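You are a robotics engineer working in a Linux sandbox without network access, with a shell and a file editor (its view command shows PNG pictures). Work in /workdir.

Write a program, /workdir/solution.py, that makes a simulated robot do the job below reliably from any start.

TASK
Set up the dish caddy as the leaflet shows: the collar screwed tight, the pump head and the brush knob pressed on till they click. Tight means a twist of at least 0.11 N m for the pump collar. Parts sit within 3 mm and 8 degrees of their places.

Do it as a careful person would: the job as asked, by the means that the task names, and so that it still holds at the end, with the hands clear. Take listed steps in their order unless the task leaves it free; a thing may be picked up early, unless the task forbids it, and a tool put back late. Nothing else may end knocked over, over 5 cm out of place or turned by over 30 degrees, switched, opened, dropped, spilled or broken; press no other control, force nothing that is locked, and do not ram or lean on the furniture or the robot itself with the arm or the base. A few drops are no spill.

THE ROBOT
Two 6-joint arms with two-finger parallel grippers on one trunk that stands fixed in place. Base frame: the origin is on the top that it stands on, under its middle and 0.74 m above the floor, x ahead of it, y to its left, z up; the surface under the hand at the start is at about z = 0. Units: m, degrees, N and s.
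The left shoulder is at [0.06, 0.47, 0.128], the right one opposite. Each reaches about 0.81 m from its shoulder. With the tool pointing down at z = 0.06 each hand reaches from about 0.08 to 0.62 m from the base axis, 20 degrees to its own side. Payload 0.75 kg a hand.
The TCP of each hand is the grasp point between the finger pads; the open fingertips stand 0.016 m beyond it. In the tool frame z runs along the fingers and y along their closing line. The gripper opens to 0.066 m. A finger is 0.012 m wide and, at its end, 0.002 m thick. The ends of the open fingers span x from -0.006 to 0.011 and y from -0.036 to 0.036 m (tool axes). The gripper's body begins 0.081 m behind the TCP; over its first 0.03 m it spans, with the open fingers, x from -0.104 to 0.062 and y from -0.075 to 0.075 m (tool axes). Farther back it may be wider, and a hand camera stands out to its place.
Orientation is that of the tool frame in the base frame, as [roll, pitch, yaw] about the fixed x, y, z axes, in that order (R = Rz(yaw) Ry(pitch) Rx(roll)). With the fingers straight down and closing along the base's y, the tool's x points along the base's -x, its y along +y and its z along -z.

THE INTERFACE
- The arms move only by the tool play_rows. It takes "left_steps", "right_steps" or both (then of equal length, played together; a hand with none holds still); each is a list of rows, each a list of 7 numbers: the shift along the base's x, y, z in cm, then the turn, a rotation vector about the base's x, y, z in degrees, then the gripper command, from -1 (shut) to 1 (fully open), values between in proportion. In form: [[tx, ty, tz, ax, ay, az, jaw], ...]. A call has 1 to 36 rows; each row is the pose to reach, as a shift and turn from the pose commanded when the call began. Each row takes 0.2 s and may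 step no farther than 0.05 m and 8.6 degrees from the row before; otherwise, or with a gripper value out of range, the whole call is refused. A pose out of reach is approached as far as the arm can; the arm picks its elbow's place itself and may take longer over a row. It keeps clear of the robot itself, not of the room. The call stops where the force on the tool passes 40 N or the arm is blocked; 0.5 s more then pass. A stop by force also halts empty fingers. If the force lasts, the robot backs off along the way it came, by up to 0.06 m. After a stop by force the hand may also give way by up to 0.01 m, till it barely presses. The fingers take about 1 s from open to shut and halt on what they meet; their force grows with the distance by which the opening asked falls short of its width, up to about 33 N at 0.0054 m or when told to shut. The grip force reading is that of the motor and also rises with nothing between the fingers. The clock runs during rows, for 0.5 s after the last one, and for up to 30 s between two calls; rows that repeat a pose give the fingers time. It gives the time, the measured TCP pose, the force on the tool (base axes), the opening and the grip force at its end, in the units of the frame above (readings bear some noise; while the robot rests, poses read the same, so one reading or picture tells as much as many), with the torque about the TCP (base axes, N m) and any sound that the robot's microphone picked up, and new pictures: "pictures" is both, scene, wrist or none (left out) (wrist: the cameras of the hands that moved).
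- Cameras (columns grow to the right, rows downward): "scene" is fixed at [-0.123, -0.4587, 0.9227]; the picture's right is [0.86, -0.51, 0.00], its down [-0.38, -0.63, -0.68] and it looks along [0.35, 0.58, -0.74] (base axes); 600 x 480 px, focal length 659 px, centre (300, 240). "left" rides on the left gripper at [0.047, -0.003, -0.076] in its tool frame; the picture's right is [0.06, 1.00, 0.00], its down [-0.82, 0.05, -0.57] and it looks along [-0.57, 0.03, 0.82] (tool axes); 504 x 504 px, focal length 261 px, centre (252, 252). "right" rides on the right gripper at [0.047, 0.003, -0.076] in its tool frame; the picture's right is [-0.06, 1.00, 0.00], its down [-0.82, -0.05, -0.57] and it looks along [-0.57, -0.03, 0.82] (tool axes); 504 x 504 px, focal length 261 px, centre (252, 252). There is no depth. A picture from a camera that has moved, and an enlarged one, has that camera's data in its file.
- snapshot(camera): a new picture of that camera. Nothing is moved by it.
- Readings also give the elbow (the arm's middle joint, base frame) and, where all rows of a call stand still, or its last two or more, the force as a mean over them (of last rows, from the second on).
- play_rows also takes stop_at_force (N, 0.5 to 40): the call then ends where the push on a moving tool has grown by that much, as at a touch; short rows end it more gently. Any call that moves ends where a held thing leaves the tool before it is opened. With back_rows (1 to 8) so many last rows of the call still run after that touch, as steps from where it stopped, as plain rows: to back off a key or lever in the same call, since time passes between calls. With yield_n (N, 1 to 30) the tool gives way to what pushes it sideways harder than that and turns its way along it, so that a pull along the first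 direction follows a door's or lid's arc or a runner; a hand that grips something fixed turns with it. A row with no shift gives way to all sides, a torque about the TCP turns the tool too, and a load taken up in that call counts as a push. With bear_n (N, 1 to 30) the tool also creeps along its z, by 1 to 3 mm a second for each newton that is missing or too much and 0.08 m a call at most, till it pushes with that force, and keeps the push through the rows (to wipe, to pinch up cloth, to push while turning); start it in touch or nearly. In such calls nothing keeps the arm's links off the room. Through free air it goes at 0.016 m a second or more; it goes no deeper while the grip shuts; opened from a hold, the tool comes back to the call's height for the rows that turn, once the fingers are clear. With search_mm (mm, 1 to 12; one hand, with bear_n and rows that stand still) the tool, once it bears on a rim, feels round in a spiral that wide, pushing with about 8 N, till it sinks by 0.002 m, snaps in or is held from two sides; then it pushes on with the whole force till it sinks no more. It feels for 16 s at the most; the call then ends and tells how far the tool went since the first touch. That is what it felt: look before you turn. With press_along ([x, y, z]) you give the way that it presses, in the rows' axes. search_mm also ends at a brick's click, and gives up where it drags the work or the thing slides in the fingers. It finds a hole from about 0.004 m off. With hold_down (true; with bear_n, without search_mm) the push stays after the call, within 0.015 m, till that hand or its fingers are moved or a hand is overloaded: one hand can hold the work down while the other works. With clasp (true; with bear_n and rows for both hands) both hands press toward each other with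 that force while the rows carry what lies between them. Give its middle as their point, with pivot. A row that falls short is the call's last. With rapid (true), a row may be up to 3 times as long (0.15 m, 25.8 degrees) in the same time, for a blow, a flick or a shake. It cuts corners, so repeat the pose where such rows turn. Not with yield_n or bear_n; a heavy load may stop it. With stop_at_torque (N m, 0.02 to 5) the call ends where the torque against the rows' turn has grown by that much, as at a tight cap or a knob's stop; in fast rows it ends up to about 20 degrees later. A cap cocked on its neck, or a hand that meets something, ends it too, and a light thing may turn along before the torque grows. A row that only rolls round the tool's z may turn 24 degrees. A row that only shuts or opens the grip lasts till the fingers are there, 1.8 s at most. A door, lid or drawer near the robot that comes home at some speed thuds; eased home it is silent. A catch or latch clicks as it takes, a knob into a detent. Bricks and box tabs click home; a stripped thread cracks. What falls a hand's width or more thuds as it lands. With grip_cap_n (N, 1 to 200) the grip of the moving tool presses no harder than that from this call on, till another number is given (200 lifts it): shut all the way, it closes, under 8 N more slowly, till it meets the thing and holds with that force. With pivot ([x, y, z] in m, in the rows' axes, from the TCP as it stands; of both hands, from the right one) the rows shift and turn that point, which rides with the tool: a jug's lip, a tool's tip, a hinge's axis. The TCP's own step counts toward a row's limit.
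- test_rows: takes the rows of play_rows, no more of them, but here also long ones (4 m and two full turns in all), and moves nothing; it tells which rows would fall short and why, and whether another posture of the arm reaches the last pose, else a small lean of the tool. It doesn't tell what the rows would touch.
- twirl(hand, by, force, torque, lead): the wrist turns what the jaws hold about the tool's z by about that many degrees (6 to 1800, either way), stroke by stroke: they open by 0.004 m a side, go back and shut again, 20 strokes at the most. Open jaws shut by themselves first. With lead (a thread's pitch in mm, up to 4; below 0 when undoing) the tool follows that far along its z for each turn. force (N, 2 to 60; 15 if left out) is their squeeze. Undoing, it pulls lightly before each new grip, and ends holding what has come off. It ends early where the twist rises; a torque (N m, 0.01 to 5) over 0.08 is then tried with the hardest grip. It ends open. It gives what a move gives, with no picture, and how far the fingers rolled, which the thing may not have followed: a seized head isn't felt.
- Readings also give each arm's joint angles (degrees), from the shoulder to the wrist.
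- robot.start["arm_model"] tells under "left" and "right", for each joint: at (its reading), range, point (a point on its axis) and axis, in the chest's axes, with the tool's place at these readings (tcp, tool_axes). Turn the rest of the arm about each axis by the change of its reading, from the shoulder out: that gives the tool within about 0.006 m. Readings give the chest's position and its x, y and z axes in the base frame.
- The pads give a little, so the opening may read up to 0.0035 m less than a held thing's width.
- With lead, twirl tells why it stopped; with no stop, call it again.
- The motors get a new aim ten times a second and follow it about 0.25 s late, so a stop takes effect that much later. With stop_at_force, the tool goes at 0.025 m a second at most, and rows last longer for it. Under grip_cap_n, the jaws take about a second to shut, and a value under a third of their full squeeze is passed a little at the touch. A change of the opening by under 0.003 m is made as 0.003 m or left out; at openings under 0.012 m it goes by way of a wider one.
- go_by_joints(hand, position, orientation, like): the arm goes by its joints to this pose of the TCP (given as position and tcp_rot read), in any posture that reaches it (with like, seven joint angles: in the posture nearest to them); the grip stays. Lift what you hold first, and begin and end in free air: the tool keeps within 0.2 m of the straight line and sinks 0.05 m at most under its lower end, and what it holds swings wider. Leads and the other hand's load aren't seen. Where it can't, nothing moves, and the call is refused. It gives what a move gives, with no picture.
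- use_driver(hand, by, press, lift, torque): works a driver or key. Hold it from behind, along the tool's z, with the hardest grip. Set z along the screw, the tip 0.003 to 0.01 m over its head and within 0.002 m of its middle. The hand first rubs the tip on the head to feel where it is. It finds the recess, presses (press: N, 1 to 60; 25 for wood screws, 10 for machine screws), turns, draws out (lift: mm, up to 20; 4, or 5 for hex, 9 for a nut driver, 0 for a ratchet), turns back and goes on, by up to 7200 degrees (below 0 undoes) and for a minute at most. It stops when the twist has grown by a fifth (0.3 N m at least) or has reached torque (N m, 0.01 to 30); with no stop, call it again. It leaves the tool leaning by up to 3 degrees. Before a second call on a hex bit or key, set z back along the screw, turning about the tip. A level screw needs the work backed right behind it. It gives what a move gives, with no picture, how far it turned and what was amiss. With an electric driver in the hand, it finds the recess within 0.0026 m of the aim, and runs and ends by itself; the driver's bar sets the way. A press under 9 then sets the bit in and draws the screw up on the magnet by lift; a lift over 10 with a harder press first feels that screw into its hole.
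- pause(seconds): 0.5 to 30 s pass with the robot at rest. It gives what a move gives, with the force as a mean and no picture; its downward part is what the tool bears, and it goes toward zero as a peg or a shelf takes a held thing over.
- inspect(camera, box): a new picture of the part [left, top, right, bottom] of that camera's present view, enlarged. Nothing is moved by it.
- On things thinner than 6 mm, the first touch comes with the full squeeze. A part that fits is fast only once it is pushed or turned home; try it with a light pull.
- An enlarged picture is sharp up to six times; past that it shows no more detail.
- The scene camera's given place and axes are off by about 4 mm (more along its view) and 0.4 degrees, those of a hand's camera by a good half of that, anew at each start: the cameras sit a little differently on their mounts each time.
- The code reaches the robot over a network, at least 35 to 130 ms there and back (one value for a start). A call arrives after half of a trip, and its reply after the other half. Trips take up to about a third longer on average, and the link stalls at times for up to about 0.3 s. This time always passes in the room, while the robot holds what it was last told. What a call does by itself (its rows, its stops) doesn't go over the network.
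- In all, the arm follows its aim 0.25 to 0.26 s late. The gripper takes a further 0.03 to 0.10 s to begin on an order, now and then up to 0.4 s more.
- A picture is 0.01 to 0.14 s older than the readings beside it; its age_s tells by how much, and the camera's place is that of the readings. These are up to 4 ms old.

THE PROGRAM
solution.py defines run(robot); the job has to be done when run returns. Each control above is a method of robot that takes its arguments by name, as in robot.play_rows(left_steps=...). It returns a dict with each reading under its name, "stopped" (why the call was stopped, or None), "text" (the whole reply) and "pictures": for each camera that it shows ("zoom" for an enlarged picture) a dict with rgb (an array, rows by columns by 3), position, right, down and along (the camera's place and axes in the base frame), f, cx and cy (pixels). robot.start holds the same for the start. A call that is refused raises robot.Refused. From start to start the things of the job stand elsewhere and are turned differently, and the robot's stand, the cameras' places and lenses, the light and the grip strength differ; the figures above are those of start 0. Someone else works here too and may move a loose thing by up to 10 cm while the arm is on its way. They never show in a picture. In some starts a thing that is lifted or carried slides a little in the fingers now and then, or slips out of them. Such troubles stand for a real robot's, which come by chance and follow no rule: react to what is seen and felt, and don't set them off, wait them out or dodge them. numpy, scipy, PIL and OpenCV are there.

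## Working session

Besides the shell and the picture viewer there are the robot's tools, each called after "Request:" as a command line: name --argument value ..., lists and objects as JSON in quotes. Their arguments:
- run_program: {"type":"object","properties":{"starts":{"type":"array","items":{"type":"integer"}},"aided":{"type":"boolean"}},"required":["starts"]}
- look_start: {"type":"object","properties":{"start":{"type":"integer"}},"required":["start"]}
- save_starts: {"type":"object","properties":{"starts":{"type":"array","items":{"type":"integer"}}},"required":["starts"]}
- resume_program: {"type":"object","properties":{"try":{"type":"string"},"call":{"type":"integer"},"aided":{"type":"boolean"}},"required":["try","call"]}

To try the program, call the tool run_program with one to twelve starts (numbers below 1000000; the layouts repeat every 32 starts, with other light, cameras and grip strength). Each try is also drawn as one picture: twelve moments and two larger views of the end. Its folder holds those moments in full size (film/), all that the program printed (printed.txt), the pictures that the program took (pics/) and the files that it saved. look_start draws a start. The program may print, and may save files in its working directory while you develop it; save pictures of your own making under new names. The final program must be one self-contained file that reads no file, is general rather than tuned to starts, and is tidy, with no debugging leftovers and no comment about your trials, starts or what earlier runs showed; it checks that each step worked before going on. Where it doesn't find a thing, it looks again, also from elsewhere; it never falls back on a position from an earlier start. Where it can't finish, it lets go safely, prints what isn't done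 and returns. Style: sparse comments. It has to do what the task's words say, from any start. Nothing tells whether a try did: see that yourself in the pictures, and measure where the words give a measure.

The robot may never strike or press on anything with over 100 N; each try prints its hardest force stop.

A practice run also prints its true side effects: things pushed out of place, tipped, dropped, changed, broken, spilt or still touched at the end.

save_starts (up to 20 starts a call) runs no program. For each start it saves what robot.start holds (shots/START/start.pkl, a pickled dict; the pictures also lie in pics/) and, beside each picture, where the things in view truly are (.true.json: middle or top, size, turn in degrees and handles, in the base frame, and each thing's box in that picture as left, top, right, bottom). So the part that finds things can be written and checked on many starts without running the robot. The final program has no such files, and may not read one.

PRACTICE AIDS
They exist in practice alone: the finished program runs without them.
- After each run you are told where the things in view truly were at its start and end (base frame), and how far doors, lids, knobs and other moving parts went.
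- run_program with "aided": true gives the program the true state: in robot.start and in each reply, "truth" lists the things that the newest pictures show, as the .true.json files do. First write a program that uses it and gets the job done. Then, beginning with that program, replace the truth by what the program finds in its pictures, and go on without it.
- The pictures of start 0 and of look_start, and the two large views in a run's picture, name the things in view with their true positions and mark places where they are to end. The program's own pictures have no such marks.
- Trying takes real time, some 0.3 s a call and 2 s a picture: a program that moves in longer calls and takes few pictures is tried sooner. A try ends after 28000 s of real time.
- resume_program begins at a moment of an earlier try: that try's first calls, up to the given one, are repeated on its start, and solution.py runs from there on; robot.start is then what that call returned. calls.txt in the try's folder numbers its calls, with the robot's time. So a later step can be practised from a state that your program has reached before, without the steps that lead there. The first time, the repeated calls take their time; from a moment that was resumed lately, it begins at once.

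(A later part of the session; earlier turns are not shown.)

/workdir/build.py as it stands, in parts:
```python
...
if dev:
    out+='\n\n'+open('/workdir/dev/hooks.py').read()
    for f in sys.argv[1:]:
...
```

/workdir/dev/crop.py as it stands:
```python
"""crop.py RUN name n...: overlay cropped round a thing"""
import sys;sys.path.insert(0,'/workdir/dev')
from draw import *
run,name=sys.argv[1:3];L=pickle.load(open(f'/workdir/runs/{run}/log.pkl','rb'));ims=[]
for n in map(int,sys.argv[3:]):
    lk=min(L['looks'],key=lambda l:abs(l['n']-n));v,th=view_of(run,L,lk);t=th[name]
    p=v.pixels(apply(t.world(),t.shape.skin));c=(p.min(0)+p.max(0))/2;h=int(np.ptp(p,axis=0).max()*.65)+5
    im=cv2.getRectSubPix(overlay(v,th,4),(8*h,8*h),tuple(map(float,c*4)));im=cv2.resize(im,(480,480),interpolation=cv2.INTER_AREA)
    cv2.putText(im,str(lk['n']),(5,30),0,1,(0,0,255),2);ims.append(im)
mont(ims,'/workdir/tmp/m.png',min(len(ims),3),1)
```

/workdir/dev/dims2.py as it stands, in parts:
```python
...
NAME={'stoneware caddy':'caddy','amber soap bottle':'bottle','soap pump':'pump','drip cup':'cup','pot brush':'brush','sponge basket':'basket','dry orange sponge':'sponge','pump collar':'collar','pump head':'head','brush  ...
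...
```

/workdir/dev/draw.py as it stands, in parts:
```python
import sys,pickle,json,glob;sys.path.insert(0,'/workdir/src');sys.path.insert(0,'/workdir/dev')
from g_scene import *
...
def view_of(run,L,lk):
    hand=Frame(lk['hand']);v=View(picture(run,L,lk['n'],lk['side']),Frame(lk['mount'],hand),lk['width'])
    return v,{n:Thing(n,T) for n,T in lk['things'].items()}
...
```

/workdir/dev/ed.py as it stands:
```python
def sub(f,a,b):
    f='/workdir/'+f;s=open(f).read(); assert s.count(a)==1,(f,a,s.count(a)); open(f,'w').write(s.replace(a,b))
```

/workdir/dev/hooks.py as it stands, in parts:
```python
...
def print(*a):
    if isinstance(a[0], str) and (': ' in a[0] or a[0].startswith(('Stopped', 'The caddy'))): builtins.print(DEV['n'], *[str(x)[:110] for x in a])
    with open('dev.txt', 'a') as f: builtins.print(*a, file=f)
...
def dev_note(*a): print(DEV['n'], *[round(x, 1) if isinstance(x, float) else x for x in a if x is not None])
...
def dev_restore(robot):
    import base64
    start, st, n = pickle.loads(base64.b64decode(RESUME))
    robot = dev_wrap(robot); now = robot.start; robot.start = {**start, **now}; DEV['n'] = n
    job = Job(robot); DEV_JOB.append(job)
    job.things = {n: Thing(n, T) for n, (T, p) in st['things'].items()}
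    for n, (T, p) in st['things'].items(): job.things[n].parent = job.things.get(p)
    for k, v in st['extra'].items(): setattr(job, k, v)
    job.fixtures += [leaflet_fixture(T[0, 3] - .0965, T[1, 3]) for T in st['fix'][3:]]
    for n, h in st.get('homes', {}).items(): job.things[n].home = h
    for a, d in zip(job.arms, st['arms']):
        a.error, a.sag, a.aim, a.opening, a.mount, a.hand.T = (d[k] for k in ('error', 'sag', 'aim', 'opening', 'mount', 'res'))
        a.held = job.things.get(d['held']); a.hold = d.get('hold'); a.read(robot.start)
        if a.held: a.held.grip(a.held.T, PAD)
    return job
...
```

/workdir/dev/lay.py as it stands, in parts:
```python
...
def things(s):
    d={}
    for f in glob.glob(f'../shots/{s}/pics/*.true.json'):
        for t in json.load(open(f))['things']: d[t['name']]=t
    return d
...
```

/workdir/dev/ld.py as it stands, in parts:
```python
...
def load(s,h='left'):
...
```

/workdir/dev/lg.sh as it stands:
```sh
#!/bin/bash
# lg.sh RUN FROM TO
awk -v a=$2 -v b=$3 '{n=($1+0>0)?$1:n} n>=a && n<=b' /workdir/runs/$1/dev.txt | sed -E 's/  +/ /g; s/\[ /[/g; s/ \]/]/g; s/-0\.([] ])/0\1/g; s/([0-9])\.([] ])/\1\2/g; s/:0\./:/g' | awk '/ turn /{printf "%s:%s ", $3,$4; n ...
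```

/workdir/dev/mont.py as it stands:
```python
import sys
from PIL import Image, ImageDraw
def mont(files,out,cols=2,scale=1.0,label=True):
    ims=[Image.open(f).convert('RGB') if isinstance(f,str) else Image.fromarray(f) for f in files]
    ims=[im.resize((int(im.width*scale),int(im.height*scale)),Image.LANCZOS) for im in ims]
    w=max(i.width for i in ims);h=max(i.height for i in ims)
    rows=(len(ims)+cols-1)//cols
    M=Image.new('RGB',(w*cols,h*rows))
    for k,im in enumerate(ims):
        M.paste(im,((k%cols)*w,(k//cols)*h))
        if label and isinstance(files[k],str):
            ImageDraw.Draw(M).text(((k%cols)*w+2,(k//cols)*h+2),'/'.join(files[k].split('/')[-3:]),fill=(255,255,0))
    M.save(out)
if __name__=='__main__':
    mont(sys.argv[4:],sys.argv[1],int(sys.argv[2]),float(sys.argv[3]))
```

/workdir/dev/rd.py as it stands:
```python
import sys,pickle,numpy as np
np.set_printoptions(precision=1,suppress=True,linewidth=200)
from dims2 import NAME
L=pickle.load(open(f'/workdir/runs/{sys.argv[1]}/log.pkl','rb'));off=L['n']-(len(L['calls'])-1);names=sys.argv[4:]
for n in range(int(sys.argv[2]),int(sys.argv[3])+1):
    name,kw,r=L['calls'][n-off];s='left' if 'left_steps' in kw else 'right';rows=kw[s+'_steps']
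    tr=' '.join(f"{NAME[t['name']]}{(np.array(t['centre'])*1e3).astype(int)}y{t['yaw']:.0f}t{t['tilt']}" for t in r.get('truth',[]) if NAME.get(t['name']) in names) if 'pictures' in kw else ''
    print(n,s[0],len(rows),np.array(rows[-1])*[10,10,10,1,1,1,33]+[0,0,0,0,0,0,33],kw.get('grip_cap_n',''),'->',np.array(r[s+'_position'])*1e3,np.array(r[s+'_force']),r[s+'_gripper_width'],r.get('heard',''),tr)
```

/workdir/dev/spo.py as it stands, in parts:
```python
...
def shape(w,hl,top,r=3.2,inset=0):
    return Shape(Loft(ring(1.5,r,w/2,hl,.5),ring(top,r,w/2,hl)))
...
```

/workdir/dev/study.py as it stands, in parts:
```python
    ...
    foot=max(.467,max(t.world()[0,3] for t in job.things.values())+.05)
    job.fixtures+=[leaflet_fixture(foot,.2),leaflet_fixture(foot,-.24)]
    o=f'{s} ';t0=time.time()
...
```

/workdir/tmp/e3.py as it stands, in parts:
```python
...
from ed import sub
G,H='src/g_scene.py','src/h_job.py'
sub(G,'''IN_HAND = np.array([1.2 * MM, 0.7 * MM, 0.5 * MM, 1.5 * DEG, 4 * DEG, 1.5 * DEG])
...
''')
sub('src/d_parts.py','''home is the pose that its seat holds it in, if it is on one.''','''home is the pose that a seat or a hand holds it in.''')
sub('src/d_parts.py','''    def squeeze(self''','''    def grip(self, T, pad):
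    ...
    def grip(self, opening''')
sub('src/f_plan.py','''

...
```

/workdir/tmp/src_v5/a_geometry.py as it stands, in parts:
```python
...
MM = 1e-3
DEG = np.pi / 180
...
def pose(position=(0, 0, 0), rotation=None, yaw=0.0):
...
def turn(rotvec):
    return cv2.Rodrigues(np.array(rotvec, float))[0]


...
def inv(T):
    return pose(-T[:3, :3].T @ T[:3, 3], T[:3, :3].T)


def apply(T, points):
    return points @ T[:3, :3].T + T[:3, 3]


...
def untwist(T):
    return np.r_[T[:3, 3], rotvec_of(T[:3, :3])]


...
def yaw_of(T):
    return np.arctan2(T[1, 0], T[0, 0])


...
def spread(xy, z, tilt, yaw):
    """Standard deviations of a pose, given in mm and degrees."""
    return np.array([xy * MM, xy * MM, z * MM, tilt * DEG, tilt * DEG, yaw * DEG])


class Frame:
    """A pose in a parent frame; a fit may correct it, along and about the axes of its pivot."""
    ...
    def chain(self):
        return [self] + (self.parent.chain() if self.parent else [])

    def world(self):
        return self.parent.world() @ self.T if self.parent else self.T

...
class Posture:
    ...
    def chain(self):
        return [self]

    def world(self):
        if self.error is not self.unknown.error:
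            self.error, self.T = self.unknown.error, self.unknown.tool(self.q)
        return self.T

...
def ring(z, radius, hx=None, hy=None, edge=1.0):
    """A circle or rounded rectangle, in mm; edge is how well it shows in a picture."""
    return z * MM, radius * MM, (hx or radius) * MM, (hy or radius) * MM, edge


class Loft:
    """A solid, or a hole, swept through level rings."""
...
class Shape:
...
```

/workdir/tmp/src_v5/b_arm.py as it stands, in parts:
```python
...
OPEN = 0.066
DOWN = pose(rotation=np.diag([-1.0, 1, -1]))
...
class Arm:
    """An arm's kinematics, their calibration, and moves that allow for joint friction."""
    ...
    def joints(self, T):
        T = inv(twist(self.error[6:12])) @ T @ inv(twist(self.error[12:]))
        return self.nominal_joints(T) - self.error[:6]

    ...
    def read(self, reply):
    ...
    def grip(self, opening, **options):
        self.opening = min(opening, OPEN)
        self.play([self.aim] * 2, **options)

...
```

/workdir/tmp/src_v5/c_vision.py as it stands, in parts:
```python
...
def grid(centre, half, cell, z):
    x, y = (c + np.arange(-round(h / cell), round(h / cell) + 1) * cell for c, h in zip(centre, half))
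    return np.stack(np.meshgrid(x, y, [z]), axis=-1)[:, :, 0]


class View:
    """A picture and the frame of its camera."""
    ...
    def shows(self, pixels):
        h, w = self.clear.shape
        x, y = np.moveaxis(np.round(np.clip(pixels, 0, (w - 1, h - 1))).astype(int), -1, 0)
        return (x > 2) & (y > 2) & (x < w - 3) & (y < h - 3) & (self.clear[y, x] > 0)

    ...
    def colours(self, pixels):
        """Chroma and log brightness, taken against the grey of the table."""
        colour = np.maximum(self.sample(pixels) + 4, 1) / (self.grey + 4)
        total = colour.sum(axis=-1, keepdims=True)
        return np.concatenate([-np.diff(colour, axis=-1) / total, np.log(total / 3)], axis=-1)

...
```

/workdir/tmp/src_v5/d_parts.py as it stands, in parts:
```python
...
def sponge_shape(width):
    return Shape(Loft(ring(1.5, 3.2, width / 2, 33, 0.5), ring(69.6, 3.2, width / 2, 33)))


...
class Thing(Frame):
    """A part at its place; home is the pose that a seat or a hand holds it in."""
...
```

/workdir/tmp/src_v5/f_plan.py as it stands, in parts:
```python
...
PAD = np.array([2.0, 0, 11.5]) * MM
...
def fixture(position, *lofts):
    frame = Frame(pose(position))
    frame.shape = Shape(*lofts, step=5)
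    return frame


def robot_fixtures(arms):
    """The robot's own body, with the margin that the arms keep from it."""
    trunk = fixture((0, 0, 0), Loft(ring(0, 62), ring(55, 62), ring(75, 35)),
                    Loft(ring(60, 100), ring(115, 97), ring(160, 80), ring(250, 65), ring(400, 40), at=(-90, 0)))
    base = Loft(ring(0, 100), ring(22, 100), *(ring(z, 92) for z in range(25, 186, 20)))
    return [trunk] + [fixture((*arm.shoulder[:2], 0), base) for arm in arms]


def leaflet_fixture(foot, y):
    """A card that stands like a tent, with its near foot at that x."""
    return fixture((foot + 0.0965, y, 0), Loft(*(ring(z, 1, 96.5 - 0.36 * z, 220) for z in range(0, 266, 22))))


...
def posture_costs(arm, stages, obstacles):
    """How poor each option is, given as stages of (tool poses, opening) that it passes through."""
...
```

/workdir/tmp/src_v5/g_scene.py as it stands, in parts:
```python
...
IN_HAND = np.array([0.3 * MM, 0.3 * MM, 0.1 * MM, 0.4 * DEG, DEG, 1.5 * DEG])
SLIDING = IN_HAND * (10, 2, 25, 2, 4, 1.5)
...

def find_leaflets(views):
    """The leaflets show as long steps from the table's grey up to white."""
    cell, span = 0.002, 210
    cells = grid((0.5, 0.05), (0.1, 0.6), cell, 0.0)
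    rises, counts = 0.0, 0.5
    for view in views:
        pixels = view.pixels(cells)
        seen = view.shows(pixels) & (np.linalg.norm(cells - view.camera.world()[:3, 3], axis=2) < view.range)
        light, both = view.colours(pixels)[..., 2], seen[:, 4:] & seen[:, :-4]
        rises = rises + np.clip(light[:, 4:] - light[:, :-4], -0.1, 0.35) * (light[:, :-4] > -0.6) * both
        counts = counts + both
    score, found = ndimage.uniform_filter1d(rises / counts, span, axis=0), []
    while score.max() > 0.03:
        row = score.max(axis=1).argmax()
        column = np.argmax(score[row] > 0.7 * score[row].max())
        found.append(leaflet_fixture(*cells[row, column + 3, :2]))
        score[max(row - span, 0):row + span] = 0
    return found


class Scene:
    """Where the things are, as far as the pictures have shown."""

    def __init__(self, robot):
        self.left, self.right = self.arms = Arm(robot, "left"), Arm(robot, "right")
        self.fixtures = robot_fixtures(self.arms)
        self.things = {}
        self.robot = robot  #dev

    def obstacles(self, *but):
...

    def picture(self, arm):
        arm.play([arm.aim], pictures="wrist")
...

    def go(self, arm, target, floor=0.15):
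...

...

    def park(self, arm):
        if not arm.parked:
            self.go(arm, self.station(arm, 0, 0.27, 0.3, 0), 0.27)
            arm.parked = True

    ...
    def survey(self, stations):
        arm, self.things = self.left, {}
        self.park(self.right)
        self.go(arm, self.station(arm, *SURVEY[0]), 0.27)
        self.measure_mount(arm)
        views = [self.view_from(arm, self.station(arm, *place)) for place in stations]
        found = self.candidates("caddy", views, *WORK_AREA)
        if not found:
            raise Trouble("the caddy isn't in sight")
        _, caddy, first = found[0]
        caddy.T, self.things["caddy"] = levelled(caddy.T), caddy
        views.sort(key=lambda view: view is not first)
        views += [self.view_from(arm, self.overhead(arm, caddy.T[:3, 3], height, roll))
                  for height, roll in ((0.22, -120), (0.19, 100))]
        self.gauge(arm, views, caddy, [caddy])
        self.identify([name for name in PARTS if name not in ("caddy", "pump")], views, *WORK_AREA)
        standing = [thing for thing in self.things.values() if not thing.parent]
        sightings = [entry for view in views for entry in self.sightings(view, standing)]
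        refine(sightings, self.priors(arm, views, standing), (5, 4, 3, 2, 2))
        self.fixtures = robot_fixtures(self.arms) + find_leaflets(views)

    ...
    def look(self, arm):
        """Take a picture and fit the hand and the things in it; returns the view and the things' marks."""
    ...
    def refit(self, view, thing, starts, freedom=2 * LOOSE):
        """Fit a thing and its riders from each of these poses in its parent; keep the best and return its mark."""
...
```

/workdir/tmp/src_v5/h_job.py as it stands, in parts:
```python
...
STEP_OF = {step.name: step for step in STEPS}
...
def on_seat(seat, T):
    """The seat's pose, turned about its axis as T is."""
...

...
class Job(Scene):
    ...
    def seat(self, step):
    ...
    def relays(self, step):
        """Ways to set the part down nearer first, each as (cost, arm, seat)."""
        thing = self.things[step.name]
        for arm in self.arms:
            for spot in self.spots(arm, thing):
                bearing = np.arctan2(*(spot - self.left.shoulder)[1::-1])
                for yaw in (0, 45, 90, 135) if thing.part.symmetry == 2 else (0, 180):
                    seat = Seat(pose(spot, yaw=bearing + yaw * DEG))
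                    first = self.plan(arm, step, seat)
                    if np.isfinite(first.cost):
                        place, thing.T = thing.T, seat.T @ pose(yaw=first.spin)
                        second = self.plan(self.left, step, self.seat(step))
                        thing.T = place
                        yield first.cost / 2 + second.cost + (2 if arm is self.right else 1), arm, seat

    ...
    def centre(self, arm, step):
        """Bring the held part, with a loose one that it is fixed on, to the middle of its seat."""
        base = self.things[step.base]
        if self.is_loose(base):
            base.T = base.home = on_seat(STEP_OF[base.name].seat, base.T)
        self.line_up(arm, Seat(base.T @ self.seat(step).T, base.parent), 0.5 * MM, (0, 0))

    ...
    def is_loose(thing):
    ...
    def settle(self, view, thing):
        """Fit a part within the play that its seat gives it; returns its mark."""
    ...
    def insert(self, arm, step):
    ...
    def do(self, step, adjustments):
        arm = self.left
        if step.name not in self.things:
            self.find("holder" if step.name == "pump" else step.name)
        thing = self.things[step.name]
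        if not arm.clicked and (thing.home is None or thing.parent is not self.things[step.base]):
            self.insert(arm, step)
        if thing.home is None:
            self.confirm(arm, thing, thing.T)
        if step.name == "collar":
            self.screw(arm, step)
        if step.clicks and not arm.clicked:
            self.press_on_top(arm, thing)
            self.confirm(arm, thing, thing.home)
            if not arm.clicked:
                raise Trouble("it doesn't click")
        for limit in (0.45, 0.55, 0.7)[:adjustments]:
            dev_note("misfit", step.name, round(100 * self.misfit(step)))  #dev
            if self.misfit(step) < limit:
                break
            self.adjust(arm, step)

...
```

```bash
cd /workdir/dev; cat > /tmp/e.py <<'E'
import sys;sys.path.insert(0,'/workdir/dev')
from ed import sub
F='src/g_scene.py'
s=open('/workdir/'+F).read()
a=s.index('def find_leaflets');b=s.index('class Scene')
s=s[:a]+'''def find_leaflets(views, things):
    """The row of leaflets behind the things shows as a long step from the table's grey up to white."""
    nearest = max(apply(thing.world(), thing.shape.skin)[:, 0].max() for thing in things)
    cells = grid((nearest + 0.1, 0.0), (0.1, 0.42), 0.002, 0.0)
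    rises, counts = 0.0, 0.5
    for view in views:
        pixels = view.pixels(cells)
        seen = view.shows(pixels) & (np.linalg.norm(cells - view.camera.world()[:3, 3], axis=2) < view.range)
        light, both = view.colours(pixels)[..., 2], seen[:, 4:] & seen[:, :-4]
        rises = rises + np.clip(light[:, 4:] - light[:, :-4], -0.1, 0.35) * (light[:, :-4] > -0.6) * both
        counts = counts + both
    score = (rises / counts).mean(axis=0)
    dev_note("leaflet score", np.round(score[::2] * 100).astype(int))  #dev
    return leaflet_fixture(cells[0, np.argmax(score > max(0.7 * score.max(), 0.02)) + 3, 0])


'''+s[b:]
open('/workdir/'+F,'w').write(s)
sub(F,'robot_fixtures(self.arms) + find_leaflets(views)','robot_fixtures(self.arms) + [find_leaflets(views, standing)]')
sub('src/f_plan.py','''def leaflet_fixture(foot, y):
    """A card that stands like a tent, with its near foot at that x."""
    return fixture((foot + 0.0965, y, 0), Loft(*(ring(z, 1, 96.5 - 0.36 * z, 220) for z in range(0, 266, 22))))''','''def leaflet_fixture(foot):
    """Cards that stand in a row like tents, with their near feet at that x."""
    return fixture((foot + 0.0965, 0, 0), Loft(*(ring(z, 1, 96.5 - 0.36 * z, 440) for z in range(0, 266, 22))))''')
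sub('dev/hooks.py','[leaflet_fixture(T[0, 3] - .0965, T[1, 3]) for T in st[\'fix\'][3:]]','[leaflet_fixture(T[0, 3] - .0965) for T in st[\'fix\'][3:4]]')
sub('dev/study.py','[leaflet_fixture(foot,.2),leaflet_fixture(foot,-.24)]','[leaflet_fixture(foot)]')
E
python3 /tmp/e.py; cat > leaf.py <<'E'
import sys;sys.path.insert(0,'/workdir/dev')
from draw import *
import g_scene
np.set_printoptions(linewidth=250)
def survey_views(run,L):
    n0=L['looks'][0]['n'];st=L['states'][n0-1];start=L['calls'][0][2]
    arm=Arm(type('R',(),dict(start=start)),'left');arm.error=st['arms'][0]['error'];V=[]
    for n in range(7,n0):
        r=L['calls'][n][2]
        if 'left' in r.get('pictures',{}) and r['left_gripper_width']>.06:
            arm.read(r);V.append(View(picture(run,L,n),Frame(st['arms'][0]['mount'],arm.hand),arm.width))
    return V,[Thing(n,T) for n,(T,p) in st['things'].items() if p is None]
if __name__=='__main__':
  for d in sorted(glob.glob('/workdir/runs/02[35]*')):
    run=d.split('/')[-1];L=pickle.load(open(d+'/log.pkl','rb'));V,th=survey_views(run,L);S=[]
    g_scene.dev_note=lambda *a:S.append(a[1])
    f=find_leaflets(V,th);tr=[t['centre'][0] for c in L['calls'] for t in c[2].get('truth',[]) if 'caddy leaflet' in t['name']]
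    print(run,len(V),round(f.T[0,3]*1e3),tr[:1],S[0].max(),S[0].argmax(),np.sort(S[0])[-6])
E
python3 leaf.py
```

```text
023_start103 8 619 [0.614] 20 8 2
023_start117 8 564 [0.564] 15 3 3
023_start118 8 561 [0.564] 20 8 2
023_start119 8 619 [0.614] 21 7 1
023_start120 8 554 [0.564] 15 9 3
023_start121 8 564 [0.564] 20 5 3
023_start122 8 568 [0.564] 18 7 3
023_start123 8 621 [0.592] 7 17 3
023_start124 8 568 [0.564] 22 15 3
023_start125 8 562 [0.564] 21 6 2
023_start126 8 557 [0.557] 21 11 3
023_start130 8 565 [0.566] 13 6 4
025_start129 8 619 [0.614] 22 10 2
025_start131 8 611 [0.605] 10 9 2
025_start132 8 610 [0.614] 18 9 2
025_start147 8 612 [0.614] 17 5 2
025_start148 8 564 [0.564] 22 8 3
025_start149 8 563 [0.564] 15 3 3
025_start151 8 616 [0.614] 21 7 2
025_start155 8 595 [0.592] 6 17 4
025_start156 8 570 [0.564] 22 15 2
025_start157 8 559 [0.564] 19 6 3
025_start158 8 557 [0.557] 21 11 3
025_start159 8 611 [0.614] 15 9 1
```

```bash
cd /workdir/dev; python3 - <<'E'
import pickle,glob
S={}
for d in sorted(glob.glob('/workdir/runs/0[12]*')):
    try: L=pickle.load(open(d+'/log.pkl','rb'));s=int(d.split('start')[1])%32
    except Exception: continue
    for c in L['calls']:
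        for t in c[2].get('truth',[]):
            if 'caddy leaflet' in t['name']: S[s]=(t['centre'][:2],t['yaw'])
print(sorted(S.items()))
E
```

```text
[(0, ([0.614, 0.16], -90.0)), (1, ([0.614, 0.21], -90.0)), (2, ([0.566, 0.299], -90.0)), (3, ([0.605, 0.22], -90.0)), (4, ([0.614, 0.21], -90.0)), (5, ([0.564, 0.21], -90.0)), (6, ([0.564, 0.16], -90.0)), (7, ([0.614, 0.21], -90.0)), (8, ([0.564, 0.16], -90.0)), (9, ([0.564, 0.16], -90.0)), (10, ([0.602, 0.224], -90.0)), (11, ([0.595, 0.283], -91.0)), (12, ([0.564, 0.16], -90.0)), (13, ([0.543, 0.155], -88.0)), (14, ([0.555, 0.177], -90.0)), (15, ([0.564, 0.21], -90.0)), (16, ([0.564, 0.16], -90.0)), (17, ([0.614, 0.16], -90.0)), (18, ([0.609, 0.221], -91.0)), (19, ([0.614, 0.21], -90.0)), (20, ([0.564, 0.16], -90.0)), (21, ([0.564, 0.16], -90.0)), (22, ([0.564, 0.16], -90.0)), (23, ([0.614, 0.21], -90.0)), (24, ([0.564, 0.16], -90.0)), (25, ([0.564, 0.16], -90.0)), (26, ([0.564, 0.16], -90.0)), (27, ([0.592, 0.24], -94.0)), (28, ([0.564, 0.16], -90.0)), (29, ([0.564, 0.16], -90.0)), (30, ([0.557, 0.218], -90.0)), (31, ([0.614, 0.16], -90.0))]
```

```bash
cd /workdir/dev; cat > /tmp/e.py <<'E'
import sys;sys.path.insert(0,'/workdir/dev')
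from ed import sub
F='src/g_scene.py'
s=open('/workdir/'+F).read()
a=s.index('def find_leaflets');b=s.index('class Scene')
s=s[:a]+'''def find_leaflet(views, side):
    """A leaflet shows as a long step from the table's grey up to white."""
    cell, span = 0.002, 210
    cells = grid((0.5, 0.25 * side), (0.1, 0.32), cell, 0.0)
    rises, counts = 0.0, 0.5
    for view in views:
        pixels = view.pixels(cells)
        seen = view.shows(pixels) & (np.linalg.norm(cells - view.camera.world()[:3, 3], axis=2) < view.range)
        light, both = view.colours(pixels)[..., 2], seen[:, 4:] & seen[:, :-4]
        rises = rises + np.clip(light[:, 4:] - light[:, :-4], -0.1, 0.35) * (light[:, :-4] > -0.6) * both
        counts = counts + both
    score = ndimage.uniform_filter1d(rises / counts, span, axis=0)[span // 2:-span // 2]
    row = score.max(axis=1).argmax()
    column = np.argmax(score[row] > 0.7 * score[row].max())
    return [leaflet_fixture(*cells[row + span // 2, column + 3, :2])] if score.max() > 0.03 else []


'''+s[b:]
open('/workdir/'+F,'w').write(s)
sub(F,'[find_leaflets(views, standing)]','find_leaflet(views, 1) + find_leaflet(views, -1)')
sub('src/f_plan.py','''def leaflet_fixture(foot):
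    """Cards that stand in a row like tents, with their near feet at that x."""
    return fixture((foot + 0.0965, 0, 0), Loft(*(ring(z, 1, 96.5 - 0.36 * z, 440) for z in range(0, 266, 22))))''','''def leaflet_fixture(foot, y):
    """A card that stands like a tent, with its near foot at that x."""
    return fixture((foot + 0.0965, y, 0), Loft(*(ring(z, 1, 96.5 - 0.36 * z, 220) for z in range(0, 266, 22))))''')
sub('dev/hooks.py','[leaflet_fixture(T[0, 3] - .0965) for T in st[\'fix\'][3:4]]','[leaflet_fixture(T[0, 3] - .0965, T[1, 3]) for T in st[\'fix\'][3:]]')
sub('dev/study.py','[leaflet_fixture(foot)]','[leaflet_fixture(foot,.2),leaflet_fixture(foot,-.24)]')
s=open('/workdir/dev/leaf.py').read()
s=s[:s.index('    g_scene.dev_note')]+'''    f=find_leaflet(V,1)+find_leaflet(V,-1);tr=[t['centre'][:2] for c in L['calls'] for t in c[2].get('truth',[]) if 'caddy leaflet' in t['name']]
    print(run,len(V),[np.round(x.T[:2,3]*1e3) for x in f],tr[:1])
'''
open('/workdir/dev/leaf.py','w').write(s)
E
python3 /tmp/e.py; python3 leaf.py | sed 's/array//g'
```

```text
023_start103 8 [([618., 212.]), ([ 620., -140.])] [[0.614, 0.21]]
023_start117 8 [([564., 150.]), ([ 562., -140.])] [[0.564, 0.16]]
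023_start118 8 [([560., 154.]), ([ 558., -140.])] [[0.564, 0.16]]
023_start119 8 [([618., 212.]), ([ 618., -140.])] [[0.614, 0.21]]
023_start120 8 [([556., 146.]), ([ 552., -140.])] [[0.564, 0.16]]
023_start121 8 [([564., 160.]), ([ 562., -140.])] [[0.564, 0.16]]
023_start122 8 [([568., 140.]), ([ 568., -140.])] [[0.564, 0.16]]
023_start123 8 [([598., 258.]), ([ 620., -232.])] [[0.592, 0.24]]
023_start124 8 [([568., 156.]), ([ 568., -140.])] [[0.564, 0.16]]
023_start125 8 [([562., 154.]), ([ 560., -140.])] [[0.564, 0.16]]
023_start126 8 [([556., 214.]), ([ 558., -140.])] [[0.557, 0.218]]
023_start130 8 [([564., 310.]), ([ 618., -234.])] [[0.566, 0.299]]
025_start129 8 [([618., 212.]), ([ 620., -140.])] [[0.614, 0.21]]
025_start131 8 [([608., 228.]), ([ 622., -234.])] [[0.605, 0.22]]
025_start132 8 [([610., 206.]), ([ 606., -154.])] [[0.614, 0.21]]
025_start147 8 [([614., 202.]), ([ 610., -140.])] [[0.614, 0.21]]
025_start148 8 [([564., 158.]), ([ 562., -140.])] [[0.564, 0.16]]
025_start149 8 [([564., 148.]), ([ 560., -140.])] [[0.564, 0.16]]
025_start151 8 [([616., 210.]), ([ 616., -140.])] [[0.614, 0.21]]
025_start155 8 [([594., 264.]), ([ 626., -230.])] [[0.592, 0.24]]
025_start156 8 [([570., 156.]), ([ 568., -140.])] [[0.564, 0.16]]
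025_start157 8 [([560., 150.]), ([ 556., -140.])] [[0.564, 0.16]]
025_start158 8 [([556., 214.]), ([ 558., -140.])] [[0.557, 0.218]]
025_start159 8 [([610., 152.]), ([ 608., -140.])] [[0.614, 0.16]]
```

```bash
cd /workdir/dev; for s in 157 129 155; do n=$(grep "plan sponge" ../runs/025_start$s/dev.txt | head -1 | cut -d' ' -f1); echo == $s; sh lg.sh 025_start$s $n 420 150 | grep -v -E " down |slide| plan|cpu" | sed -E 's/(caddy|cup|knob|head|collar|bottle|pump|brush|holder):[0-9]+ //g'; done
```

```text
== 157
341 look sponge:91 basket:79 [0 -0.1 0.4 0.1 0 0] 
341 sits? basket 79 78 1 [-0.1 -0.3 0.2 0.2 -0.2 0]
341 misfit basket 0
344 look sponge:90 basket:83 [0.1 0.2 0.2 0 0.2 0] 
355 gripped 18.0 5.7
356 look sponge:55 basket:84 [0 0 -0.1 0 0 0] held err [-0.9 0.2 0.4] tilt 0.8/0
356 in hand [0 -2.1 2 -1.1 0 0]
360 look sponge:51 basket:73 [0.2 0 0.2 0 -0.1 0] held err [-2.1 0.1 0] tilt 1.5/2
365 look sponge:80 basket:75 [0.1 0 0.3 0 -0.1 0] held err [-2.2 0.2 1.7] tilt 1.1/1
365 offer 47.0 [0.4 -0.4 0.7]
373 look sponge:66 basket:66 [0 0.1 0.4 0 0 0] held err [-1.6 -0.4 0.7] tilt 1.5/0
373 rests at 1.0 0.7
378 look sponge:57 basket:67 [0.1 0 0.3 0 0 0] held err [-1.3 -0.7 0.8] tilt 1.1/0
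378 offer 0.5 [0.6 -1.7 0.3]
383 look sponge:60 basket:66 [0.1 0 0.5 0.1 0 0] held err [-1.2 0 0.7] tilt 1.2/1
383 offer 0.5 [-0.4 0.3 0.1]
385 opened 60.2 aside -1.1
387 look sponge:39 basket:30 [0 0 0.1 0.1 -0.1 0] 
387 sits? sponge 76 44 4 [-0.6 -0.5 0.4 -0.1 0 -1.7]
387 misfit sponge 27
The caddy is set up.
== 129
351 look sponge:71 basket:82 [-0.1 0 0.2 0.1 0.2 0] 
351 sits? basket 83 82 0 [-0.1 0.5 0.1 0 -0.1 0.1]
351 misfit basket 0
353 look sponge:80 basket:89 [0.1 -0.2 0.2 0 0.2 0] 
359 gripped 18.9 4.5
360 look sponge:75 basket:84 [0.1 -0.1 0 0 0 0] held err [0.5 -0.6 0.4] tilt 0.7/0
360 in hand [-0.1 -0.2 -2.7 0 0 0.5]
363 look sponge:64 basket:75 [0.1 0 0.3 -0.1 -0.2 0] held err [-1.1 -0.1 -0.8] tilt 0.6/0
368 look sponge:80 basket:78 [0 0.1 0.2 0 -0.2 0] held err [-1.3 0.2 1.5] tilt 0.2/0
368 offer 47.0 [-0.3 0 0.5]
376 look sponge:61 basket:78 [0.1 0 0.3 0.1 0 0] held err [-0.3 0.5 0.8] tilt 0.1/0
376 rests at 1.0 1.6
379 look sponge:78 basket:79 [0 0 0.3 0.1 -0.1 0] held err [-0.8 0.2 1.6] tilt 0.3/0
379 offer 0.5 [0.5 0 1.1]
381 opened 59.5 aside 0.2
383 look sponge:71 basket:78 [0 0 0.3 0.1 -0.1 0] 
383 sits? sponge 78 57 2 [-0.1 -1.5 0.1 -0.1 0.1 -0.1]
383 misfit sponge 51
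385 look sponge:61 basket:72 [0.1 0 0.5 0.1 -0.1 0] 
390 gripped 18.6 5.1
391 look sponge:62 basket:80 [0 0 0.2 0.1 0 0] held err [0 0.5 0.4] tilt 0.3/0
391 in hand [0.5 1.9 -0.5 0.1 -0.5 0.4]
396 look sponge:58 basket:80 [0 0 0.3 0.1 -0.1 0] held err [-0.7 0.7 0.4] tilt 0.6/0
396 offer 0.5 [0.3 -0.4 -0.2]
398 opened 59.8 aside 0.8
400 look sponge:72 basket:74 [0 0 0.5 0 -0.1 0] 
400 sits? sponge 77 57 7 [-1.1 -0.7 0.2 0.2 0.3 -0.3]
400 misfit sponge 44
The caddy is set up.
== 155
334 look basket:94 [0 0.1 0.6 0.1 -0.1 0] 
334 sits? basket 94 84 0 [-0.3 -0.3 0 0.2 -0.4 0.1]
334 misfit basket 0
337 look sponge:93 [0 0.1 0 0 0.2 0] 
342 gripped 18.0 5.0
343 look sponge:57 [0 0.1 0 0 0 0] held err [4.8 -1.4 -0.8] tilt 0.9/0
343 in hand [-0.4 -2.1 -0.8 -1.6 0.3 0.8]
347 look basket:81 sponge:61 [0.1 0.1 0.1 0.1 -0.2 0] held err [-2.6 2.1 -0.8] tilt 1.0/2
352 look basket:83 sponge:82 [0 0 0.5 0.1 0 0] held err [-3.3 0.7 1.4] tilt 0.4/1
352 offer 47.0 [0.4 0.3 -0.6]
360 look basket:88 sponge:69 [0 -0.1 0.1 -0.1 0 0] held err [-3.2 1.2 0.1] tilt 0.6/0
360 rests at -0.1 1.3
365 look basket:89 sponge:79 [0 0 0.2 -0.1 0 0] held err [-3.5 1.3 1.3] tilt 0.2/0
365 offer 0.5 [0.6 -0.5 0.8]
367 opened 60.4 aside -0.2
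369 look basket:81 sponge:80 [0.1 0.1 0.6 0 0 0] 
369 sits? sponge 82 77 1 [-0.1 0.8 0.2 -0.3 0 -0.1]
369 misfit sponge 28
The caddy is set up.
```

```bash
cd /workdir/dev; python3 crop.py 025_start155 sponge 337 352 369; cp ../tmp/m.png ../tmp/a.png; python3 crop.py 025_start157 sponge 344 383 387; cp ../tmp/m.png ../tmp/b.png; python3 mont.py ../tmp/m.png 1 1 ../tmp/a.png ../tmp/b.png
```

```text
(no output)
```

View /workdir/tmp/m.png

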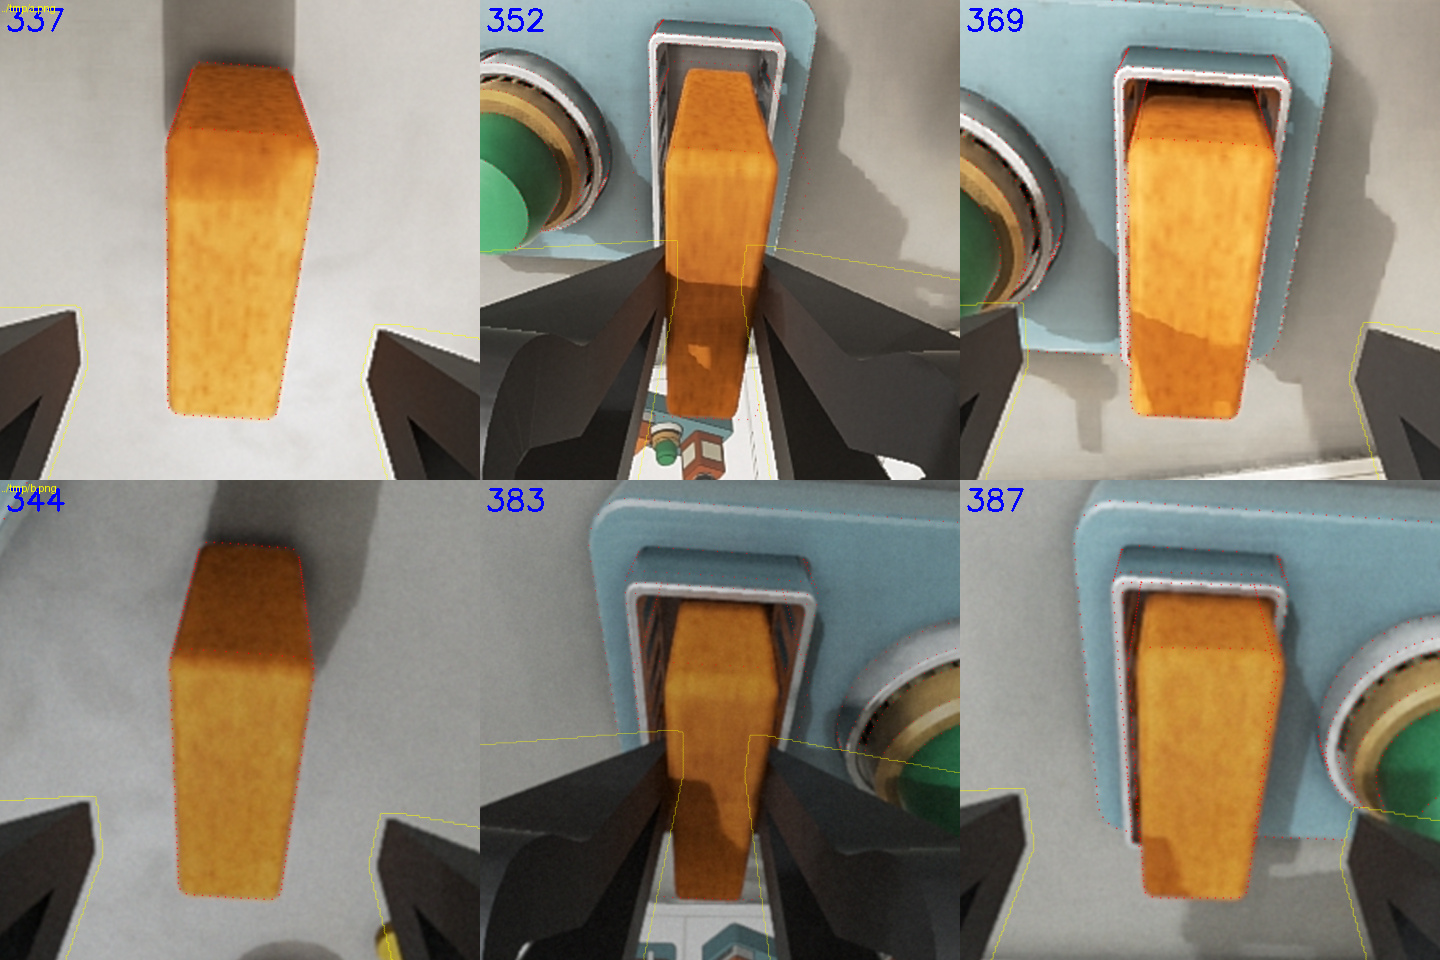

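```bash
cd /workdir/dev; grep -h -A1 "sponge:.*held err" ../runs/025*/dev.txt | grep slide | cut -c1-80 | head -30; cat > spo2.py <<'E'
import sys,re;sys.path.insert(0,'/workdir/dev')
from draw import *
from h_job import *
D=[];TB=[]
for d in sorted(glob.glob('/workdir/runs/02[35]*')):
    run=d.split('/')[-1];L=pickle.load(open(d+'/log.pkl','rb'))
    lks=[lk for lk in L['looks'] if lk['held']=='sponge']
    if not lks: continue
    n0=lks[0]['n'];T0=L['states'][n0-1]['things']['sponge'][0]
    for lk in lks[:2]: D.append((lk,T0,*view_of(run,L,lk)))
    lk=[k for k in L['looks'] if k['n']<n0][-1];TB.append((lk,*view_of(run,L,lk)))
def shape(w,hl,top,r):
    return Shape(Loft(ring(1.5,r,w/2,hl,.5),ring(top,r,w/2,hl)))
def score(p,verbose=False):
    M=[];E=[]
    for lk,T0,v,th in D:
        t=th['sponge'];t.parent=v.camera.parent;t.shape=shape(lk['width']/MM+p[0],p[1],p[2],p[3]);t.grip(T0,PAD);sc=Scene.__new__(Scene);sc.things={'sponge':t}
        M.append(sc.refit(v,t,[T0],IN_HAND*(1,3,1,1,1,1)))
        if verbose:
            m=sc.refit(v,t,[t.T],SLIDING);E.append([M[-1],m,*(untwist(inv(pose(PAD))@t.T@inv(T0)@pose(PAD))/spread(1,1,1,1))])
    if verbose: print(np.median(E,0),np.std(E,0))
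    return np.mean(M)
p=np.array([-.4,33,69.6,3.2]);b=score(p,True);print(b)
for st in(1,.5,.25):
    for i in (0,2,1,3):
        for sg in(1,-1):
            while True:
                q=p.copy();q[i]+=sg*st;s=score(q)
                if s<=b+.002: break
                p,b=q,s
    print(p,b)
score(p,True)
E
python3 spo2.py
```

```text
217 slide 68 78 [-0. -0.  0.  0.  0.  0.]
227 slide 61 71 [-0. -0.  0.  0.  0.  0.]
242 slide 69 79 [-0.  0.  0.  0.  0.  0.]
252 slide 66 76 [0. 0. 0. 0. 0. 0.]
325 slide 69 79 [-0.  0.  0.  0.  0.  0.]
347 slide 73 83 [-0.  0.  0.  0.  0.  0.]
363 slide 64 77 [-0.3 -0.  -1.7  0.  -0.3  0.1]
376 slide 66 79 [ 0.2  0.  -1.  -0.2  0.2  0. ]
36 slide 66 76 [ 0. -0.  0.  0.  0.  0.]
47 slide 68 78 [ 0. -0.  0.  0.  0.  0.]
62 slide 76 86 [-0. -0.  0.  0.  0.  0.]
78 slide 63 79 [-0.2 -0.1  2.   0.3  2.1  0. ]
96 slide 61 79 [-1.   0.1  1.  -0.  -7.3 -0.1]
124 slide 91 101 [ 0.  0. -0. -0. -0.  0.]
366 slide 64 80 [ 0.1 -0.  -1.3 -0.  -0.2 -0. ]
379 slide 57 79 [-0.4 -0.  -1.8 -0.   0.2 -0.1]
35 slide 70 80 [0. 0. 0. 0. 0. 0.]
47 slide 64 74 [0. 0. 0. 0. 0. 0.]
65 slide 83 93 [ 0.  0. -0.  0.  0.  0.]
81 slide 80 90 [ 0.  0. -0.  0.  0.  0.]
99 slide 62 72 [-0. -0.  0.  0.  0.  0.]
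115 slide 71 82 [-0.2  0.   0.1 -0.1  3.   0. ]
232 slide 76 86 [-0. -0.  0.  0.  0.  0.]
239 slide 74 84 [-0. -0.  0.  0.  0.  0.]
254 slide 81 91 [-0. -0. -0.  0.  0.  0.]
267 slide 84 94 [-0. -0. -0.  0.  0.  0.]
290 slide 85 95 [-0. -0.  0.  0.  0.  0.]
300 slide 85 95 [-0. -0.  0.  0.  0.  0.]
319 slide 77 87 [ 0. -0.  0.  0.  0.  0.]
330 slide 77 87 [ 0. -0.  0.  0.  0.  0.]
[ 0.64  0.82  0.68 -0.03 -1.41 -0.01  0.   -0.2 ] [0.09 0.07 0.51 0.06 1.09 0.28 0.55 0.23]
0.6327984003653407
[-0.4 33.  70.6  2.2] 0.7662591760206307
[-0.4 33.  70.6  2.2] 0.7662591760206307
[-0.4  33.   70.6   2.45] 0.7727473945857303
[ 0.8   0.84  0.24 -0.02  0.05 -0.   -0.28 -0.19] [0.1  0.07 0.49 0.06 0.88 0.28 0.33 0.24]
```

```bash
cd /workdir/dev; cat > /tmp/e.py <<'E'
import sys;sys.path.insert(0,'/workdir/dev')
from ed import sub
F='src/h_job.py'
sub('src/d_parts.py','''    return Shape(Loft(ring(1.5, 3.2, width / 2, 33, 0.5), ring(69.6, 3.2, width / 2, 33)))''','''    section = 0.12 * width, width / 2, 33
    return Shape(Loft(ring(1.5, *section, 0.5), ring(72.4 - 0.1 * width, *section)))''')
sub(F,'''        thing = self.things[step.name]
        off = [np.linalg.norm((each.T - STEP_OF[each.name].seat)[:2, 3]) / (3 * MM)
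               for each in (thing, thing.parent) if self.is_loose(each)]
        if step.name == "head":
            off.append(abs(yaw_of(inv(self.seat(step).T) @ thing.T)) / (8 * DEG))
        return max(off, default=0.0)
''','''        thing = self.things[step.name]
        T = inv(self.things["caddy"].world()) @ thing.world()
        if step.name == "head":
            return abs(yaw_of(T)) / (8 * DEG)
        if step.loose or self.is_loose(thing.parent):
            return np.hypot(T[0, 3] - STEP_OF[thing.chain()[-2].name].seat[0, 3], T[1, 3]) / (3 * MM)
        return 0.0
''')
sub(F,'''        if self.is_loose(base):
            base.T = base.home = on_seat(STEP_OF[base.name].seat, base.T)
''','''        base.T = base.home = on_seat(STEP_OF[base.name].seat, base.T)
''')
sub(F,'''            dev_note("misfit",''','''            if step.name == "sponge":
                self.go(arm, self.plumb(arm, thing.world()[:2, 3]))
                self.settle(self.look(arm)[0], thing)
            dev_note("misfit",''')
sub('src/g_scene.py','''    def park(self, arm):''','''    def plumb(self, arm, place):
        """A pose with the camera straight over a place, so that heights don't shift what it shows there."""
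        poses = np.array([pose((*place, 0.24), turn((0, 0, yaw * DEG)) @ turn((0, lean * DEG, 0))) @ DOWN
                          @ pose(-arm.mount[:3, 3]) for yaw in range(0, 360, 15) for lean in (14, 24)])
        cost = posture_costs(arm, [(poses, OPEN)], self.obstacles())
        return poses[np.argmin(cost + np.nan_to_num(np.abs(arm.joints(poses) - arm.q).max(axis=1)) / 2)]

    def park(self, arm):''')
E
python3 /tmp/e.py; cd ../src; python3 - <<'E'
from h_job import *
for lean in(-14,14,24):
    T=pose((0,0,.24),turn((0,lean*DEG,0)))@DOWN
    print(lean,np.degrees(np.arccos(-(T[:3,:3]@[-.57,.03,.82])[2])))
E
```

```text
-14 48.87172713496878
14 21.006785922099976
24 11.202357708045373
```

```bash
cd /workdir/dev; sh lg.sh 025_start151 298 330 170 | sed -E 's/(cup|knob|head|collar|bottle|pump|brush|holder):[0-9]+ //g'; python3 rd.py 025_start151 309 316 basket | cut -c1-200; for r in 018_start102 019_start106 023_start117; do grep -B3 "STOPPED" ../runs/$r/dev.txt | cut -c1-130; done
```

```text
298 look caddy:74 [0 0 0.2 0.1 0.1 0] held err [0.4 -0.5 0.3] tilt 0.4/1
298 offer 0.5 [-0.2 0.4 0.2]
300 opened 65.7 aside 0.1
302 look caddy:87 [0.1 0 0.5 0 0 0] 
302 sits? knob 83 75 2 [-0.3 0.1 0.1 -0.2 0.3 0]
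302 misfit knob 26
302 plan basket [1.4 90 90 6]
305 look basket:66 [0 0 -0.3 0 -0.2 0] 
311 gripped 37.4 13.4
312 look basket:57 [0 0 0 0 0 0] 
312 in hand [0 0.7 -0.1 -0.5 -0.3 -0.3]
314 STOPPED stopped in row 8 (left hand): the held thing left the tool; the commanded pose is now the measured one
basket: stopped in row 8 (left hand): the held thing left the tool; the commanded pose is now the measured one
317 plan basket [1.4 270 90 -6]
320 look basket:18 [-0.1 0.3 -0.7 0 0 0] 
320 found basket 79 [189.3 -33.8]
320 look basket:88 [-0.1 0 0.8 0 0 0] 
320 plan basket [1.4 270 90 -6]
322 look basket:89 [-0.1 0 0.8 0 0 0] 
309 l 2 [  0.7   3.2 -11.5   1.4   0.5   0.3  62. ]  -> [179.7 -27.7  45.9] [-0.2  0.  -0.8] 0.0617  
310 l 2 [0. 0. 0. 0. 0. 0. 0.] 15 -> [179.7 -27.5  46.1] [-2.7  5.9  0.4] 0.0374  
311 l 2 [0. 0. 0. 0. 0. 0. 0.]  -> [179.8 -27.6  46.3] [-2.1  5.1  0. ] 0.0374  
312 l 1 [0. 0. 0. 0. 0. 0. 0.]  -> [179.8 -27.6  46.4] [-2.   4.8 -0.1] 0.0374  basket[180 -29  23]y124t0
313 l 4 [ 1.2 -1.7 26.9 -1.3 -0.2 -0.   0. ]  -> [180.2 -27.7  58. ] [ 0.6 -0.8 -7.9] 0.0374  
314 l 36 [173.1 166.1  36.5  -1.8   4.  136.2   0. ]  -> [193.2 -21.7  76.6] [-0.8  2.4 -1.9] 0.0  
315 l 2 [0. 0. 0. 0. 0. 0. 0.]  -> [193.2 -21.7  76.6] [-0.7  3.5 -1.7] 0.0  
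316 l 2 [0. 0. 0. 0. 0. 0. 7.] 200 -> [193.3 -21.7  76.7] [-0.7  3.7 -1.3] 0.0061  
315 gripped 37.4 13.6
316 look sponge:0.95 basket:0.74 [ 0.  0.  0. -0. -0.  0.] 
316 in hand [-0.   0.5  1.7  0.   0.1  0.1]
318 STOPPED stopped in row 6 (left hand): the held thing left the tool; the commanded pose is now the measured one
372 gripped 37.4 12.7
373 look caddy:0.93 sponge:0.81 basket:0.75 [-0.2  0.   1.5 -0.   0.1  0. ] held err [ 0.6  0.7 -0.4] tilt 0.3/0
373 in hand [-0.4 -0.5  0.1 -0.2  0.4  0.1]
374 STOPPED stopped in row 4 (left hand): the held thing left the tool; the commanded pose is now the measured one
--
388 gripped 37.4 14.0
389 look caddy:0.94 sponge:0.82 basket:0.75 [-0.2  0.   1.2  0.   0.1  0. ] held err [ 0.1  0.7 -0.8] tilt 0.3/0
389 in hand [-0.2  1.  -1.1  0.4  0.  -0. ]
391 STOPPED stopped in row 9 (left hand): the held thing left the tool; the commanded pose is now the measured one
254 gripped 42.2 18.5
255 look brush:0.86 [-0. -0.  0.  0.  0. -0.] 
255 in hand [-0.4  1.7 -0.9  0.7  0.3 -0.3]
257 STOPPED stopped in row 10 (left hand): the held thing left the tool; the commanded pose is now the measured one
```

```bash
cd /workdir/runs; for d in 018* 019* 023* 025*; do awk -v d=$d '/ found /{ if ($1>30) printf "%s %s %s %s %s %s\n", d,$1,$3,$4,$5,$6}' $d/dev.txt; done; cd ../dev; cat > moved.py <<'E'
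import sys,pickle,glob,numpy as np
from dims2 import NAME
for pat in sys.argv[1:]:
  for d in sorted(glob.glob(f'/workdir/runs/{pat}*')):
    try: L=pickle.load(open(d+'/log.pkl','rb'))
    except Exception: continue
    last={};held=set();o=''
    for n,c in enumerate(L['calls']):
        st=L['states'].get(n)
        if st: held|={a['held'] for a in st['arms']}
        if not c[2].get('pictures'): continue
        for t in c[2].get('truth',[]):
            k=NAME.get(t['name'])
            if k and k not in held:
                if k in last and np.linalg.norm(np.subtract(t['centre'],last[k][1]))>.005: o+=f" {k}@{last[k][0]}-{n}:{np.round(np.subtract(t['centre'],last[k][1])*1e3)}"
                last[k]=n,t['centre']
    if o: print(d.split('/')[-1],o)
E
python3 moved.py 017 018 019 023 025
```

```text
018_start102 324 basket 62 [320.6 24.3]
018_start108 310 basket 65 [316.1 17.5]
019_start106 241 head 56 [114.8 81.
019_start106 397 basket 40 [216.7 161.2]
019_start106 403 basket 32 [209.6 164.8]
019_start106 405 basket 33 [216.7 162.8]
019_start106 411 basket 46 [217. 161.2]
019_start106 413 basket 32 [216.1 162.8]
019_start106 419 basket 48 [215.8 161.
019_start106 430 basket 48 [215.6 161.2]
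019_start106 432 basket 35 [216.7 163.2]
019_start106 438 basket 34 [209.5 164.5]
019_start106 440 basket 32 [216.8 162.6]
019_start106 446 basket 38 [217.1 161.4]
019_start106 451 basket 34 [216.1 162.7]
019_start106 457 basket 47 [215.6 161.3]
019_start106 465 basket 37 [217.1 162.9]
019_start106 473 basket 48 [215.8 161.2]
019_start106 478 basket 34 [216.9 163.3]
019_start106 484 basket 35 [209.3 164.6]
019_start106 486 basket 34 [216.9 162.9]
019_start106 492 basket 40 [209.7 165.1]
019_start106 494 basket 34 [216.7 162.4]
019_start106 500 basket 45 [216.9 160.9]
019_start112 283 knob 65 [135.5 -27.2]
019_start113 314 basket 72 [411.7 -38.5]
019_start113 338 basket 66 [178.6 62.7]
019_start113 403 sponge 62 [156. 1.9]
019_start115 190 head 53 [326.3 345.2]
019_start115 193 head 51 [326.8 344.7]
019_start115 428 caddy 32 [356.7 261.
019_start115 435 caddy 35 [370.2 217.2]
023_start117 189 head 49 [325.1 410.
023_start117 262 brush 42 [118.2 -78.
023_start118 195 head 51 [424.3 394.4]
023_start121 303 caddy 33 [355.8 126.3]
023_start122 300 basket 72 [345.4 -2.3]
023_start125 313 caddy 33 [300.3 141.4]
025_start149 374 caddy 35 [347.2 139.6]
025_start151 320 basket 79 [189.3 -33.8]
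025_start159 331 caddy 54 [302.5 184.9]
019_start115  head@187-190:[ 64. -51.   0.] caddy@421-428:[11.  2.  0.]
023_start117  head@187-189:[-14.  67.   0.]
023_start118  head@192-195:[21. 81.  0.]
```

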